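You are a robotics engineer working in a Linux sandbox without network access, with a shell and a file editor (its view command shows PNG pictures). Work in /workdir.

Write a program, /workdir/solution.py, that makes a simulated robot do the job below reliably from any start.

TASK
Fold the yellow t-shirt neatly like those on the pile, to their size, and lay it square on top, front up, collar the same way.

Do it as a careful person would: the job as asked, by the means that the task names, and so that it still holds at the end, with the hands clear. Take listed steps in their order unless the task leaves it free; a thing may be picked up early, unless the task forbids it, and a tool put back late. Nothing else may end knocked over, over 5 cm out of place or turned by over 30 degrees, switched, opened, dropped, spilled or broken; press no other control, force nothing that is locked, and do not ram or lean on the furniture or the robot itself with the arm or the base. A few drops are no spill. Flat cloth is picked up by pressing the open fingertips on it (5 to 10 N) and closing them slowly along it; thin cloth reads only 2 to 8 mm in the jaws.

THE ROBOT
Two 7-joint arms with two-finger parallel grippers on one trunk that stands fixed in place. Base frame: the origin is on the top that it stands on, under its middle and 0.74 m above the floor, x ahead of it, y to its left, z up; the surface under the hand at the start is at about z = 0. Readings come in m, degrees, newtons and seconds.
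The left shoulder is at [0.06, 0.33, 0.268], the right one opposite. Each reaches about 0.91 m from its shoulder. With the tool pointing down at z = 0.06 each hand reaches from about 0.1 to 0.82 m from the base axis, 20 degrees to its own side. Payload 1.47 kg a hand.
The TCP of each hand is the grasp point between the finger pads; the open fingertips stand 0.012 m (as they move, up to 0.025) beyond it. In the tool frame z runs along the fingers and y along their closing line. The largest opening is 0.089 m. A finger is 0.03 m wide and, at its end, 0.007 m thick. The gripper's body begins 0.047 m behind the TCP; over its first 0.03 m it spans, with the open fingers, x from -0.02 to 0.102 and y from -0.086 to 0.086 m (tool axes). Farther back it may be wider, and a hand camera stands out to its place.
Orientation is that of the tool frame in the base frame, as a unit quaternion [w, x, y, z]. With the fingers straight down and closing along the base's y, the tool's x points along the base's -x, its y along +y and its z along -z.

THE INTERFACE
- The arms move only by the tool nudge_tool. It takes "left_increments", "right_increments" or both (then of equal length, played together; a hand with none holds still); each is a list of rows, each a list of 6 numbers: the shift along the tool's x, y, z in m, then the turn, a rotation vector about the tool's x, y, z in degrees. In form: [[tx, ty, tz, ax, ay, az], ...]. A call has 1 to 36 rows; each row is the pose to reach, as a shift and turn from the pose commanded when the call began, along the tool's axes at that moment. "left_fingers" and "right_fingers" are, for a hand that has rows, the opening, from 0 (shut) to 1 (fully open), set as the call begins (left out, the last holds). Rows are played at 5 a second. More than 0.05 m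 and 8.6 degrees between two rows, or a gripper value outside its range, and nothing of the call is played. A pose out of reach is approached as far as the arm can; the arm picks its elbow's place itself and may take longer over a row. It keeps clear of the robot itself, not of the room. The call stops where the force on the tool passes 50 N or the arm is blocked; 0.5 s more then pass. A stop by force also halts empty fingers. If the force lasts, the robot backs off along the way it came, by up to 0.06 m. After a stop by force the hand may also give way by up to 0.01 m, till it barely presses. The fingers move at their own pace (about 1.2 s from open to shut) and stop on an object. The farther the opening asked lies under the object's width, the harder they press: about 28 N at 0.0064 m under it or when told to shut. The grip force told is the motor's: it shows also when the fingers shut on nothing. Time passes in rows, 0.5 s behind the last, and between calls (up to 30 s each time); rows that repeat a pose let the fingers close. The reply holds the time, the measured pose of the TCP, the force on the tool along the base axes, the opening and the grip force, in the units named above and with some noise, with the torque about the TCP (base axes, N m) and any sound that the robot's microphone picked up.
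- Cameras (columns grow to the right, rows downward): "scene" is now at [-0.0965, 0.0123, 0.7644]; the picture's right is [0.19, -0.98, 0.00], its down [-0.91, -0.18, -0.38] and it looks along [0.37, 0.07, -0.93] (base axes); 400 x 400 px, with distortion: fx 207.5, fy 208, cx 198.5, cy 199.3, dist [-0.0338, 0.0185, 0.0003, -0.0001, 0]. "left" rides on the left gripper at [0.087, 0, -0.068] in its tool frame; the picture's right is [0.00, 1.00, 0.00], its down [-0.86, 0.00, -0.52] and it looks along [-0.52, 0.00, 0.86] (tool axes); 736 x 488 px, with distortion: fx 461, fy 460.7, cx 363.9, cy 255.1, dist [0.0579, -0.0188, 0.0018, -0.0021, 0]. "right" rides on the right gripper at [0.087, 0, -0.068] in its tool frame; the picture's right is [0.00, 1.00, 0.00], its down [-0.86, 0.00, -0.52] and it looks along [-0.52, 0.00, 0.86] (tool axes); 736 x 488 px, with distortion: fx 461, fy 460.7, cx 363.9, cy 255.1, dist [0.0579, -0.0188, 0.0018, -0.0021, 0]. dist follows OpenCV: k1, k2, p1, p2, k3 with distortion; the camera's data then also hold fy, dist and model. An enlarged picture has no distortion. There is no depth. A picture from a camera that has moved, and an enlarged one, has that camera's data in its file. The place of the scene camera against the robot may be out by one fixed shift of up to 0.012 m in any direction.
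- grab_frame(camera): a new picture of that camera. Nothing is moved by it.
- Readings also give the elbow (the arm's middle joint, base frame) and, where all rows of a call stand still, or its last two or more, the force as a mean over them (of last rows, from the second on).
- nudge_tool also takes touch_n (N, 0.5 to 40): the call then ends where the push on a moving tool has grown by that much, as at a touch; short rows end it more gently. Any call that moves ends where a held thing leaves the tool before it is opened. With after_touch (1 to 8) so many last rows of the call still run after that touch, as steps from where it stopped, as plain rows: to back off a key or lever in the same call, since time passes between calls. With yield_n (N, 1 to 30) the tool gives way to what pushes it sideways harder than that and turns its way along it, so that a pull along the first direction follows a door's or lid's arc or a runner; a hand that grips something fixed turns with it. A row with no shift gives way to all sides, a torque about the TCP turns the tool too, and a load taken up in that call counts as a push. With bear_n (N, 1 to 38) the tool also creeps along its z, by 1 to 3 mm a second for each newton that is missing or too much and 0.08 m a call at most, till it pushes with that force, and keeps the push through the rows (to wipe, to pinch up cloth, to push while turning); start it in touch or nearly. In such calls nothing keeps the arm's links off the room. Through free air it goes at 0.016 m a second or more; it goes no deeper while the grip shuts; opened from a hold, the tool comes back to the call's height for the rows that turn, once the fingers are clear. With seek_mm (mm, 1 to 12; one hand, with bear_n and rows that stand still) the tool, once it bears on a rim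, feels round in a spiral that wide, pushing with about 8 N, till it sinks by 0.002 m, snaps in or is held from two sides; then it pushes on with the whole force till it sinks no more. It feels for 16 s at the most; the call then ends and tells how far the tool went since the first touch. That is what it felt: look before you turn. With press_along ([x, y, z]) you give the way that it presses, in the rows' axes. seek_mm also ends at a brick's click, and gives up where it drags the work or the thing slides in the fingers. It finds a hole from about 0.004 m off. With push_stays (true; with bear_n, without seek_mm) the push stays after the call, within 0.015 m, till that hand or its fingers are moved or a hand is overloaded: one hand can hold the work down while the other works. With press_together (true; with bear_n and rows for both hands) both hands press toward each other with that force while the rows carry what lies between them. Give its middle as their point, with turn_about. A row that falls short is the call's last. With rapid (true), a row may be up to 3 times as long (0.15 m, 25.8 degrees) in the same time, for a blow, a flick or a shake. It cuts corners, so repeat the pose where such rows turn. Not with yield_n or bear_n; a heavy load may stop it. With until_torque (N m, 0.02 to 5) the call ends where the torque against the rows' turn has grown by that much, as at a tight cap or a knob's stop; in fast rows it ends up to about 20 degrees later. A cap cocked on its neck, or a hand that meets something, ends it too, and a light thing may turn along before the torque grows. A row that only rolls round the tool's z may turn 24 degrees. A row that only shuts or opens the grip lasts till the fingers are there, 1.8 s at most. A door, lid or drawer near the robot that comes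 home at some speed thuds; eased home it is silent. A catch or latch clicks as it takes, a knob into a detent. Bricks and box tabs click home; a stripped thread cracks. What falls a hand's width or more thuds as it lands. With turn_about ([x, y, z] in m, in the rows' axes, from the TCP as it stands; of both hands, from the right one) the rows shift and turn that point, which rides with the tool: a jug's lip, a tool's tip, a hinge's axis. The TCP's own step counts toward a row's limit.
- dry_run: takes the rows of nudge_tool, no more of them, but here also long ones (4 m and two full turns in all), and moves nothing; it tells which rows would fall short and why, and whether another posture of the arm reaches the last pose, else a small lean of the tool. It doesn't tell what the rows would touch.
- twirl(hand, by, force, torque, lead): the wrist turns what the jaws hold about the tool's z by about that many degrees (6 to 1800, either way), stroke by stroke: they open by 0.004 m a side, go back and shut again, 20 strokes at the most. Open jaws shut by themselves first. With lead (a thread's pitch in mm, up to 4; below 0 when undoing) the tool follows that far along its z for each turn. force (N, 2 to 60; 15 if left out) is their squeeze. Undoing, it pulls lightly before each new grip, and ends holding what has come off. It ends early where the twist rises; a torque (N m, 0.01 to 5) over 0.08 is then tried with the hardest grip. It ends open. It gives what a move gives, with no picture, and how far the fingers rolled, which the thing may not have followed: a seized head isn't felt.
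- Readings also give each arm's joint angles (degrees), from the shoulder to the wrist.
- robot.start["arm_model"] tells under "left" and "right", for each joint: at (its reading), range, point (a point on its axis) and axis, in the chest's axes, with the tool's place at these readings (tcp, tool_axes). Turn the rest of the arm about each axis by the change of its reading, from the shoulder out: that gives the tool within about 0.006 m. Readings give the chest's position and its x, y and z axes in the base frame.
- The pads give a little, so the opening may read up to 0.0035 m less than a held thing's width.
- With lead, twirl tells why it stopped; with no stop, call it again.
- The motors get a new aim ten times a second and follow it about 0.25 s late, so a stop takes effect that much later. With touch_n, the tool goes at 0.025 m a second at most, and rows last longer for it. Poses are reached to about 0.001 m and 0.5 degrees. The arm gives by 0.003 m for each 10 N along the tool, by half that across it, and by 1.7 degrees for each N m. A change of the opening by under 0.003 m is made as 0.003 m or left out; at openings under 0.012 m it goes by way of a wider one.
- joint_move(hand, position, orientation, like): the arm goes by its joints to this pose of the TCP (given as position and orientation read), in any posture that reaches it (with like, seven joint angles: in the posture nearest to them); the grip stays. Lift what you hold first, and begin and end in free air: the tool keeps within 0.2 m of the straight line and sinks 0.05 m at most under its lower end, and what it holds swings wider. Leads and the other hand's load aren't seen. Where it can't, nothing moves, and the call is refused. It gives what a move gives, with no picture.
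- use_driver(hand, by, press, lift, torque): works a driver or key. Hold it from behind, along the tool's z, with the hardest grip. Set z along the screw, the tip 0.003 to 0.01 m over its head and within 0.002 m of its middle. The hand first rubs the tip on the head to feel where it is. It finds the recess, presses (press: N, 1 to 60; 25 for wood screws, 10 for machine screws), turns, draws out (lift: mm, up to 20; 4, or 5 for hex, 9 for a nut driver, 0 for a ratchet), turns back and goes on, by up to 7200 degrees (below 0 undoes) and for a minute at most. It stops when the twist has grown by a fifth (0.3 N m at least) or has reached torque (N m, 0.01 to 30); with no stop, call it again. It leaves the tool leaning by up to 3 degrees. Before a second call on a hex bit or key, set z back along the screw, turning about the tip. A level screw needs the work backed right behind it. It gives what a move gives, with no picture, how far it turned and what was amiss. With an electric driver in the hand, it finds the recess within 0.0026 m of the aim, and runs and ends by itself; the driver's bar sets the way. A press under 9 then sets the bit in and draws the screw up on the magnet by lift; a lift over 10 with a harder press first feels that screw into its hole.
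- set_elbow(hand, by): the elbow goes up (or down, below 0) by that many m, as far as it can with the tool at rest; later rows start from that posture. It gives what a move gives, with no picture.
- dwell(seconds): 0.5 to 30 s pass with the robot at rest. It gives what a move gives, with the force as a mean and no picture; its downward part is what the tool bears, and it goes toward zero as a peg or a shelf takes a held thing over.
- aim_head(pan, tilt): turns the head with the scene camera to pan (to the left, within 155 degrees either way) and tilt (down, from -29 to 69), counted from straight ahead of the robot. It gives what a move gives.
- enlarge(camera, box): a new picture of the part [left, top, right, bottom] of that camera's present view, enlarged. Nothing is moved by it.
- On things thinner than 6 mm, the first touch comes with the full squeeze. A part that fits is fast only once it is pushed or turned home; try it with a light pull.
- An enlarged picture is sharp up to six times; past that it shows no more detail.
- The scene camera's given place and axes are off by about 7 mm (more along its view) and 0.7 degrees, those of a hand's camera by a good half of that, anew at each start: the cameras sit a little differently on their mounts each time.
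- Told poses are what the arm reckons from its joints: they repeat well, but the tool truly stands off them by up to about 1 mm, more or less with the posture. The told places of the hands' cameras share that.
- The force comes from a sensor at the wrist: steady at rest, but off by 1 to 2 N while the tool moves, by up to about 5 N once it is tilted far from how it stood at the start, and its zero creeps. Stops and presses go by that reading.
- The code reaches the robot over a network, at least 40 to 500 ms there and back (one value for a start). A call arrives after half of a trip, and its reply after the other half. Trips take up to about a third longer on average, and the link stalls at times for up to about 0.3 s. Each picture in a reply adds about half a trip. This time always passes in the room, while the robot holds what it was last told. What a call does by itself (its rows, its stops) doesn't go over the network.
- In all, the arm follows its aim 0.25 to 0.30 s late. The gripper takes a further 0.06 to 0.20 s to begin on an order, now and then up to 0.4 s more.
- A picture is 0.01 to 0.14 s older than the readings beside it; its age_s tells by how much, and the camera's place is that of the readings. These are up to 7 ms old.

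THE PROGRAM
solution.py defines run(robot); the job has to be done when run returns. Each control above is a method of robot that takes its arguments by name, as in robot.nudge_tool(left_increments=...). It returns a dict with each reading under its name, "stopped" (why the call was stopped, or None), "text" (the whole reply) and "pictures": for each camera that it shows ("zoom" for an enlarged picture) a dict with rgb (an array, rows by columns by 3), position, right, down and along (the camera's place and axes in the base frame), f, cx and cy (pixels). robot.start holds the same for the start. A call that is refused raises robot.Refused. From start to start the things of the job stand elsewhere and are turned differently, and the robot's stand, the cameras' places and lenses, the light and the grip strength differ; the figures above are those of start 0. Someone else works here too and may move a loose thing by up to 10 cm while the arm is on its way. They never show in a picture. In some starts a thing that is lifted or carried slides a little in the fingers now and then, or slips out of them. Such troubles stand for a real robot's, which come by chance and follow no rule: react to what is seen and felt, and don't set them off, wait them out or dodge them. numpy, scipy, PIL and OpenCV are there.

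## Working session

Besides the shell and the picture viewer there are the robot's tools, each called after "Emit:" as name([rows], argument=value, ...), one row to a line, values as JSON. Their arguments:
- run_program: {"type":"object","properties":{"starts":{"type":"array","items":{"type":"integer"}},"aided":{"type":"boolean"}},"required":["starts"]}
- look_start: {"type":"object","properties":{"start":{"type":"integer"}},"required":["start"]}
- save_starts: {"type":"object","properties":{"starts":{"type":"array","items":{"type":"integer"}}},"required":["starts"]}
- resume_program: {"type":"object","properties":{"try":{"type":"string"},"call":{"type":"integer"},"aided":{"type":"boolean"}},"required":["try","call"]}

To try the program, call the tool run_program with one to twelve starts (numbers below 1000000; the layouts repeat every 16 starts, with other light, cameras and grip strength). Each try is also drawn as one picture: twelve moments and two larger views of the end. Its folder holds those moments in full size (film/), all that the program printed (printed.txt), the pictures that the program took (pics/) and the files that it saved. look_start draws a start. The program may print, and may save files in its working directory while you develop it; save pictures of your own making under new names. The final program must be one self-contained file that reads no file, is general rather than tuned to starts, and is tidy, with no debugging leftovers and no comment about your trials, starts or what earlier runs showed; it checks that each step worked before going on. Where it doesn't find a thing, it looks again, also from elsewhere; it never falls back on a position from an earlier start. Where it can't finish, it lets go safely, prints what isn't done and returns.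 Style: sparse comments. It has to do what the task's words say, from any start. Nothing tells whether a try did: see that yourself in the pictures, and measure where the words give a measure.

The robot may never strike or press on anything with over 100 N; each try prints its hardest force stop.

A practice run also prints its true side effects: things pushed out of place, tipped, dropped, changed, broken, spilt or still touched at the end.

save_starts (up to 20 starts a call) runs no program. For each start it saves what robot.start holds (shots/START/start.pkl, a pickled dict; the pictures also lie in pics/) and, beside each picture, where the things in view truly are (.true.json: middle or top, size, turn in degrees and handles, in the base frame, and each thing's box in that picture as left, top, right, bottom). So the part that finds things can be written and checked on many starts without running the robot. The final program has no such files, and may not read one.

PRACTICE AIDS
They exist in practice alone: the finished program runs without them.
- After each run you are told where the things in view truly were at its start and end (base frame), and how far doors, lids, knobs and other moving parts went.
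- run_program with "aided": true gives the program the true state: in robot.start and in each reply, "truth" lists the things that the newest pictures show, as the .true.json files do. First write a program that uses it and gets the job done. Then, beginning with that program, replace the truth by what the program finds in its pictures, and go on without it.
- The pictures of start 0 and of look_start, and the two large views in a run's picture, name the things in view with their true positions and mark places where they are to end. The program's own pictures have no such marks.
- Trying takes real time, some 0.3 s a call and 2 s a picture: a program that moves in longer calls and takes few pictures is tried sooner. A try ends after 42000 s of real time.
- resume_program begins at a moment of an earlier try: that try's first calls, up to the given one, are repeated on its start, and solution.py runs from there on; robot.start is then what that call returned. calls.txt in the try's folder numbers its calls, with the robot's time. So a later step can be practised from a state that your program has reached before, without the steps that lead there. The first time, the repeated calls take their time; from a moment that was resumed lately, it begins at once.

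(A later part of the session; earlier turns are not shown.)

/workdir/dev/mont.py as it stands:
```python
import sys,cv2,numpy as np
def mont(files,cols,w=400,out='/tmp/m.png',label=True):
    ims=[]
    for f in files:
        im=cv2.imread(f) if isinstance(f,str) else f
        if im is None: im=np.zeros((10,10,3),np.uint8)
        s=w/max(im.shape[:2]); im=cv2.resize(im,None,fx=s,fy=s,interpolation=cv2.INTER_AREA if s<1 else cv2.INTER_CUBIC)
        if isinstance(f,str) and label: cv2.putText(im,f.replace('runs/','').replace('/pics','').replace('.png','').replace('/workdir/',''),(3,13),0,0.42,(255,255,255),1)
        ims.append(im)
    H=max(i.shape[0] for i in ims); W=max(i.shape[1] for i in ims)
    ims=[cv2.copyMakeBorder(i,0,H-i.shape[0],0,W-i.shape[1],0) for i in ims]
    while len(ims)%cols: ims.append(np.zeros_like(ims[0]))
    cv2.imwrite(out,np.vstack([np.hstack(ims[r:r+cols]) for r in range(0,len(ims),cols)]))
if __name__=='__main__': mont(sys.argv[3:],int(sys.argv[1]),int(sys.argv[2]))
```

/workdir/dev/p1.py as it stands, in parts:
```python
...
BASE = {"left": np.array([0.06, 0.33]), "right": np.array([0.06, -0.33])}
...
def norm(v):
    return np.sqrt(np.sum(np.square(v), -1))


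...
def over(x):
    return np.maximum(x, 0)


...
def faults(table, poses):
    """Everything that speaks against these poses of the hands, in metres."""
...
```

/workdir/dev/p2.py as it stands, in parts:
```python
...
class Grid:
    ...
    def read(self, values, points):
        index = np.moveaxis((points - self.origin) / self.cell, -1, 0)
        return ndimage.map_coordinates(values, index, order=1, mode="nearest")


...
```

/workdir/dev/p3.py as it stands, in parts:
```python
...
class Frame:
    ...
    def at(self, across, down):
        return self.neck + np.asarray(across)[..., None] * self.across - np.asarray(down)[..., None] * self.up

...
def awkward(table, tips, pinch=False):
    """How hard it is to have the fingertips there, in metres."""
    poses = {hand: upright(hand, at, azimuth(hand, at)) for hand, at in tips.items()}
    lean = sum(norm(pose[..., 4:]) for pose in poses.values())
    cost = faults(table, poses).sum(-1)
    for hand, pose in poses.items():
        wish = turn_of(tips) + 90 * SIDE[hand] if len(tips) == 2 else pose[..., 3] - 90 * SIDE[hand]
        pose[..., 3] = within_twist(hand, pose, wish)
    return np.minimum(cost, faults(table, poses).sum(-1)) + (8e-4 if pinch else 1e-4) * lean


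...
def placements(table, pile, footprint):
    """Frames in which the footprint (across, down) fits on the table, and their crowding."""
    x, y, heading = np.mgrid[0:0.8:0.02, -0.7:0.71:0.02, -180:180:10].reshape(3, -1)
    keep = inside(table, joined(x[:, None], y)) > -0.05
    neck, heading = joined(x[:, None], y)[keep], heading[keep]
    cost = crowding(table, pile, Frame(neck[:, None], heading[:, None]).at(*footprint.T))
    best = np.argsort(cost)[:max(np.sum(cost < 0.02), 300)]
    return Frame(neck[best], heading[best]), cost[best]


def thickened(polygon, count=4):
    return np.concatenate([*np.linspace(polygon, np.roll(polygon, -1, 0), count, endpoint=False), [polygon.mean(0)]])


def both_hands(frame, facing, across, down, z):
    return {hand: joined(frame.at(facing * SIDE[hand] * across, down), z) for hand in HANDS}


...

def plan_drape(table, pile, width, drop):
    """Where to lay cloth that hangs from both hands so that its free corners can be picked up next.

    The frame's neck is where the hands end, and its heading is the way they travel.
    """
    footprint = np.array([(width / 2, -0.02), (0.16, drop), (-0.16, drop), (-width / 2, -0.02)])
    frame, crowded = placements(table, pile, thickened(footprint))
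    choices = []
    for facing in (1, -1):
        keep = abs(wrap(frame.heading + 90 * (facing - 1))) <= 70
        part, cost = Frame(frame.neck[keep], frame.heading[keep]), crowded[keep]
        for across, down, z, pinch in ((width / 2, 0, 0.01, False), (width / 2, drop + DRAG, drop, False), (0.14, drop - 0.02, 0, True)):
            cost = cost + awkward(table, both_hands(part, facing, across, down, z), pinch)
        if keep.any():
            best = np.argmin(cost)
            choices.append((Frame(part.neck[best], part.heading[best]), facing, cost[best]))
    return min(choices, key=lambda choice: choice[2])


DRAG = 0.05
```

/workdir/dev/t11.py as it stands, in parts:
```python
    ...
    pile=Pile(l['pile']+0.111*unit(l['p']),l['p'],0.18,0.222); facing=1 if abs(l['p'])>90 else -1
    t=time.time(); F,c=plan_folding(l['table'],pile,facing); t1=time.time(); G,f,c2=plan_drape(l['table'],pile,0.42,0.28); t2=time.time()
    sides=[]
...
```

View /tmp/m.png

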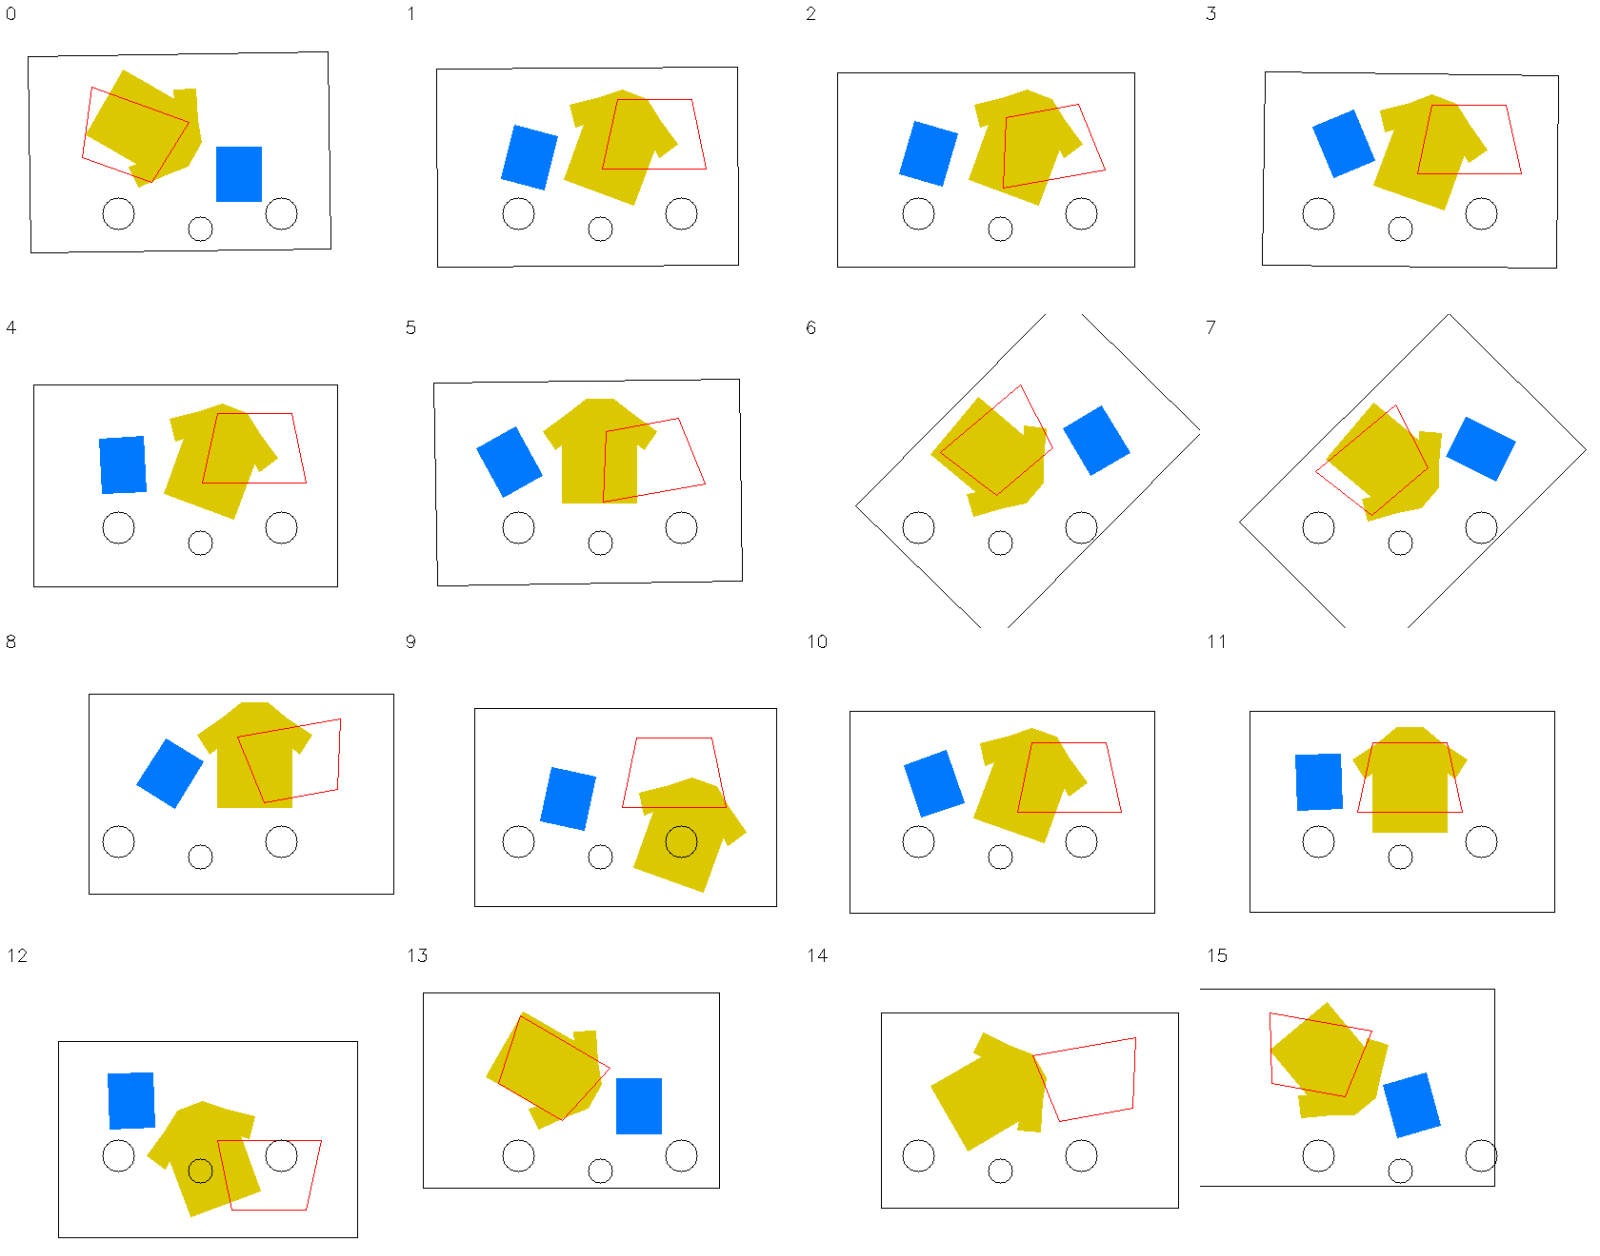

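```bash
cd /workdir/dev; python3 - <<'EOF'
s=open('p3.py').read()
s=s.replace('''def thickened(polygon, count=4):
    return np.concatenate([*np.linspace(polygon, np.roll(polygon, -1, 0), count, endpoint=False), [polygon.mean(0)]])
''','''def filled(polygon):
    """Points along the polygon's outline and inside it."""
    rim = np.concatenate(np.linspace(polygon, np.roll(polygon, -1, 0), 3, endpoint=False))
    return np.concatenate([rim, (rim[::3] + polygon.mean(0)) / 2, [polygon.mean(0)]])
''').replace('thickened','filled')
s=s.replace('''    return np.minimum(cost, faults(table, poses).sum(-1)) + (8e-4 if pinch else 1e-4) * lean
''','''    comfort = sum(over(abs(norm(at[..., :2] - BASE[hand]) - 0.43) - 0.17) for hand, at in tips.items())
    return np.minimum(cost, faults(table, poses).sum(-1)) + (8e-4 if pinch else 1e-4) * lean + 0.02 * comfort
''')
s=s.replace("np.mgrid[0:0.8:0.02, -0.7:0.71:0.02, -180:180:10]","np.mgrid[0.06:0.8:0.02, -0.6:0.61:0.02, -180:180:10]")
s=s.replace("(width / 2, drop + DRAG, drop, False), (0.14, drop - 0.02, 0, True)):\n            cost = cost + awkward(table, both_hands(part, facing, across, down, z), pinch)\n","(width / 2, drop + DRAG, drop, False), (0.14, drop - 0.02, 0, True)):\n            cost = cost + awkward(table, both_hands(part, facing, across, down, z), pinch)\n        cost = cost + 0.01 * norm(part.at(0, drop / 2) - near)\n").replace("def plan_drape(table, pile, width, drop):","def plan_drape(table, pile, near, width, drop):")
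open('p3.py','w').write(s)
s=open('t11.py').read().replace('thickened','filled').replace("pile,0.42,0.28","pile,np.array(l['Y']['centre'][:2]),0.42,0.28"); open('t11.py','w').write(s)
EOF
python3 t11.py
```

```text
0 [0.22 0.24] 140.0 cost 0.009 crowd 0.005 [0.001 0.    0.   ] [0.    0.002] | drape [0.2  0.28] 150.0 -1 0.001 t 4.2 2.0
1 [ 0.54 -0.14] -20.0 cost 0.004 crowd 0.001 [0.002 0.001 0.   ] [0. 0.] | drape [0.36 0.  ] 60.0 1 0.002 t 4.2 1.4
2 [ 0.54 -0.16] -20.0 cost 0.004 crowd 0.000 [0.002 0.002 0.   ] [0. 0.] | drape [ 0.2  -0.24] -170.0 -1 0.003 t 3.4 1.2
3 [ 0.54 -0.12] -10.0 cost 0.007 crowd 0.003 [0.001 0.003 0.   ] [0. 0.] | drape [ 0.18 -0.3 ] -170.0 -1 0.002 t 3.2 0.8
4 [ 0.56 -0.08] -10.0 cost 0.003 crowd 0.000 [0.001 0.001 0.   ] [0. 0.] | drape [ 0.38 -0.04] 50.0 1 0.003 t 3.1 1.0
5 [0.58 0.  ] 0.0 cost 0.001 crowd 0.000 [0.    0.001 0.   ] [0. 0.] | drape [0.36 0.  ] 60.0 1 0.002 t 2.9 1.1
6 [ 0.2  -0.14] -130.0 cost 0.002 crowd 0.001 [0.    0.001 0.   ] [0. 0.] | drape [0.5  0.08] 40.0 1 0.002 t 2.0 0.8
7 [ 0.18 -0.12] -130.0 cost 0.006 crowd 0.005 [0.    0.001 0.   ] [0. 0.] | drape [0.48 0.14] 50.0 1 0.007 t 1.7 0.7
8 [ 0.62 -0.22] 0.0 cost 0.023 crowd 0.003 [0.012 0.003 0.002] [0.    0.003] | drape [ 0.22 -0.3 ] -170.0 -1 0.001 t 3.3 1.0
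9 [ 0.58 -0.1 ] 10.0 cost 0.057 crowd 0.014 [0.025 0.003 0.006] [0.    0.008] | drape [ 0.48 -0.3 ] 10.0 1 0.003 t 2.0 0.9
10 [ 0.5  -0.18] -20.0 cost 0.010 crowd 0.003 [0.004 0.003 0.   ] [0.    0.001] | drape [ 0.16 -0.12] -170.0 -1 0.006 t 2.6 0.8
11 [ 0.52 -0.02] 0.0 cost 0.008 crowd 0.005 [0.    0.002 0.   ] [0. 0.] | drape [ 0.18 -0.04] -180.0 -1 0.005 t 3.4 0.9
12 [0.28 0.  ] 10.0 cost 0.019 crowd 0.005 [0.    0.001 0.   ] [0.    0.012] | drape [ 0.12 -0.04] -180.0 -1 0.013 t 2.0 0.7
13 [0.26 0.02] -130.0 cost 0.009 crowd 0.001 [0.001 0.006 0.   ] [0. 0.] | drape [0.2  0.28] 150.0 -1 0.001 t 4.1 1.6
14 [ 0.6  -0.18] 10.0 cost 0.037 crowd 0.006 [0.016 0.002 0.001] [0.    0.013] | drape [ 0.2  -0.32] -170.0 -1 0.002 t 2.9 1.0
15 [0.24 0.14] -140.0 cost 0.042 crowd 0.012 [0.005 0.009 0.004] [0.001 0.011] | drape [0.22 0.36] 160.0 -1 0.001 t 3.5 1.6
```

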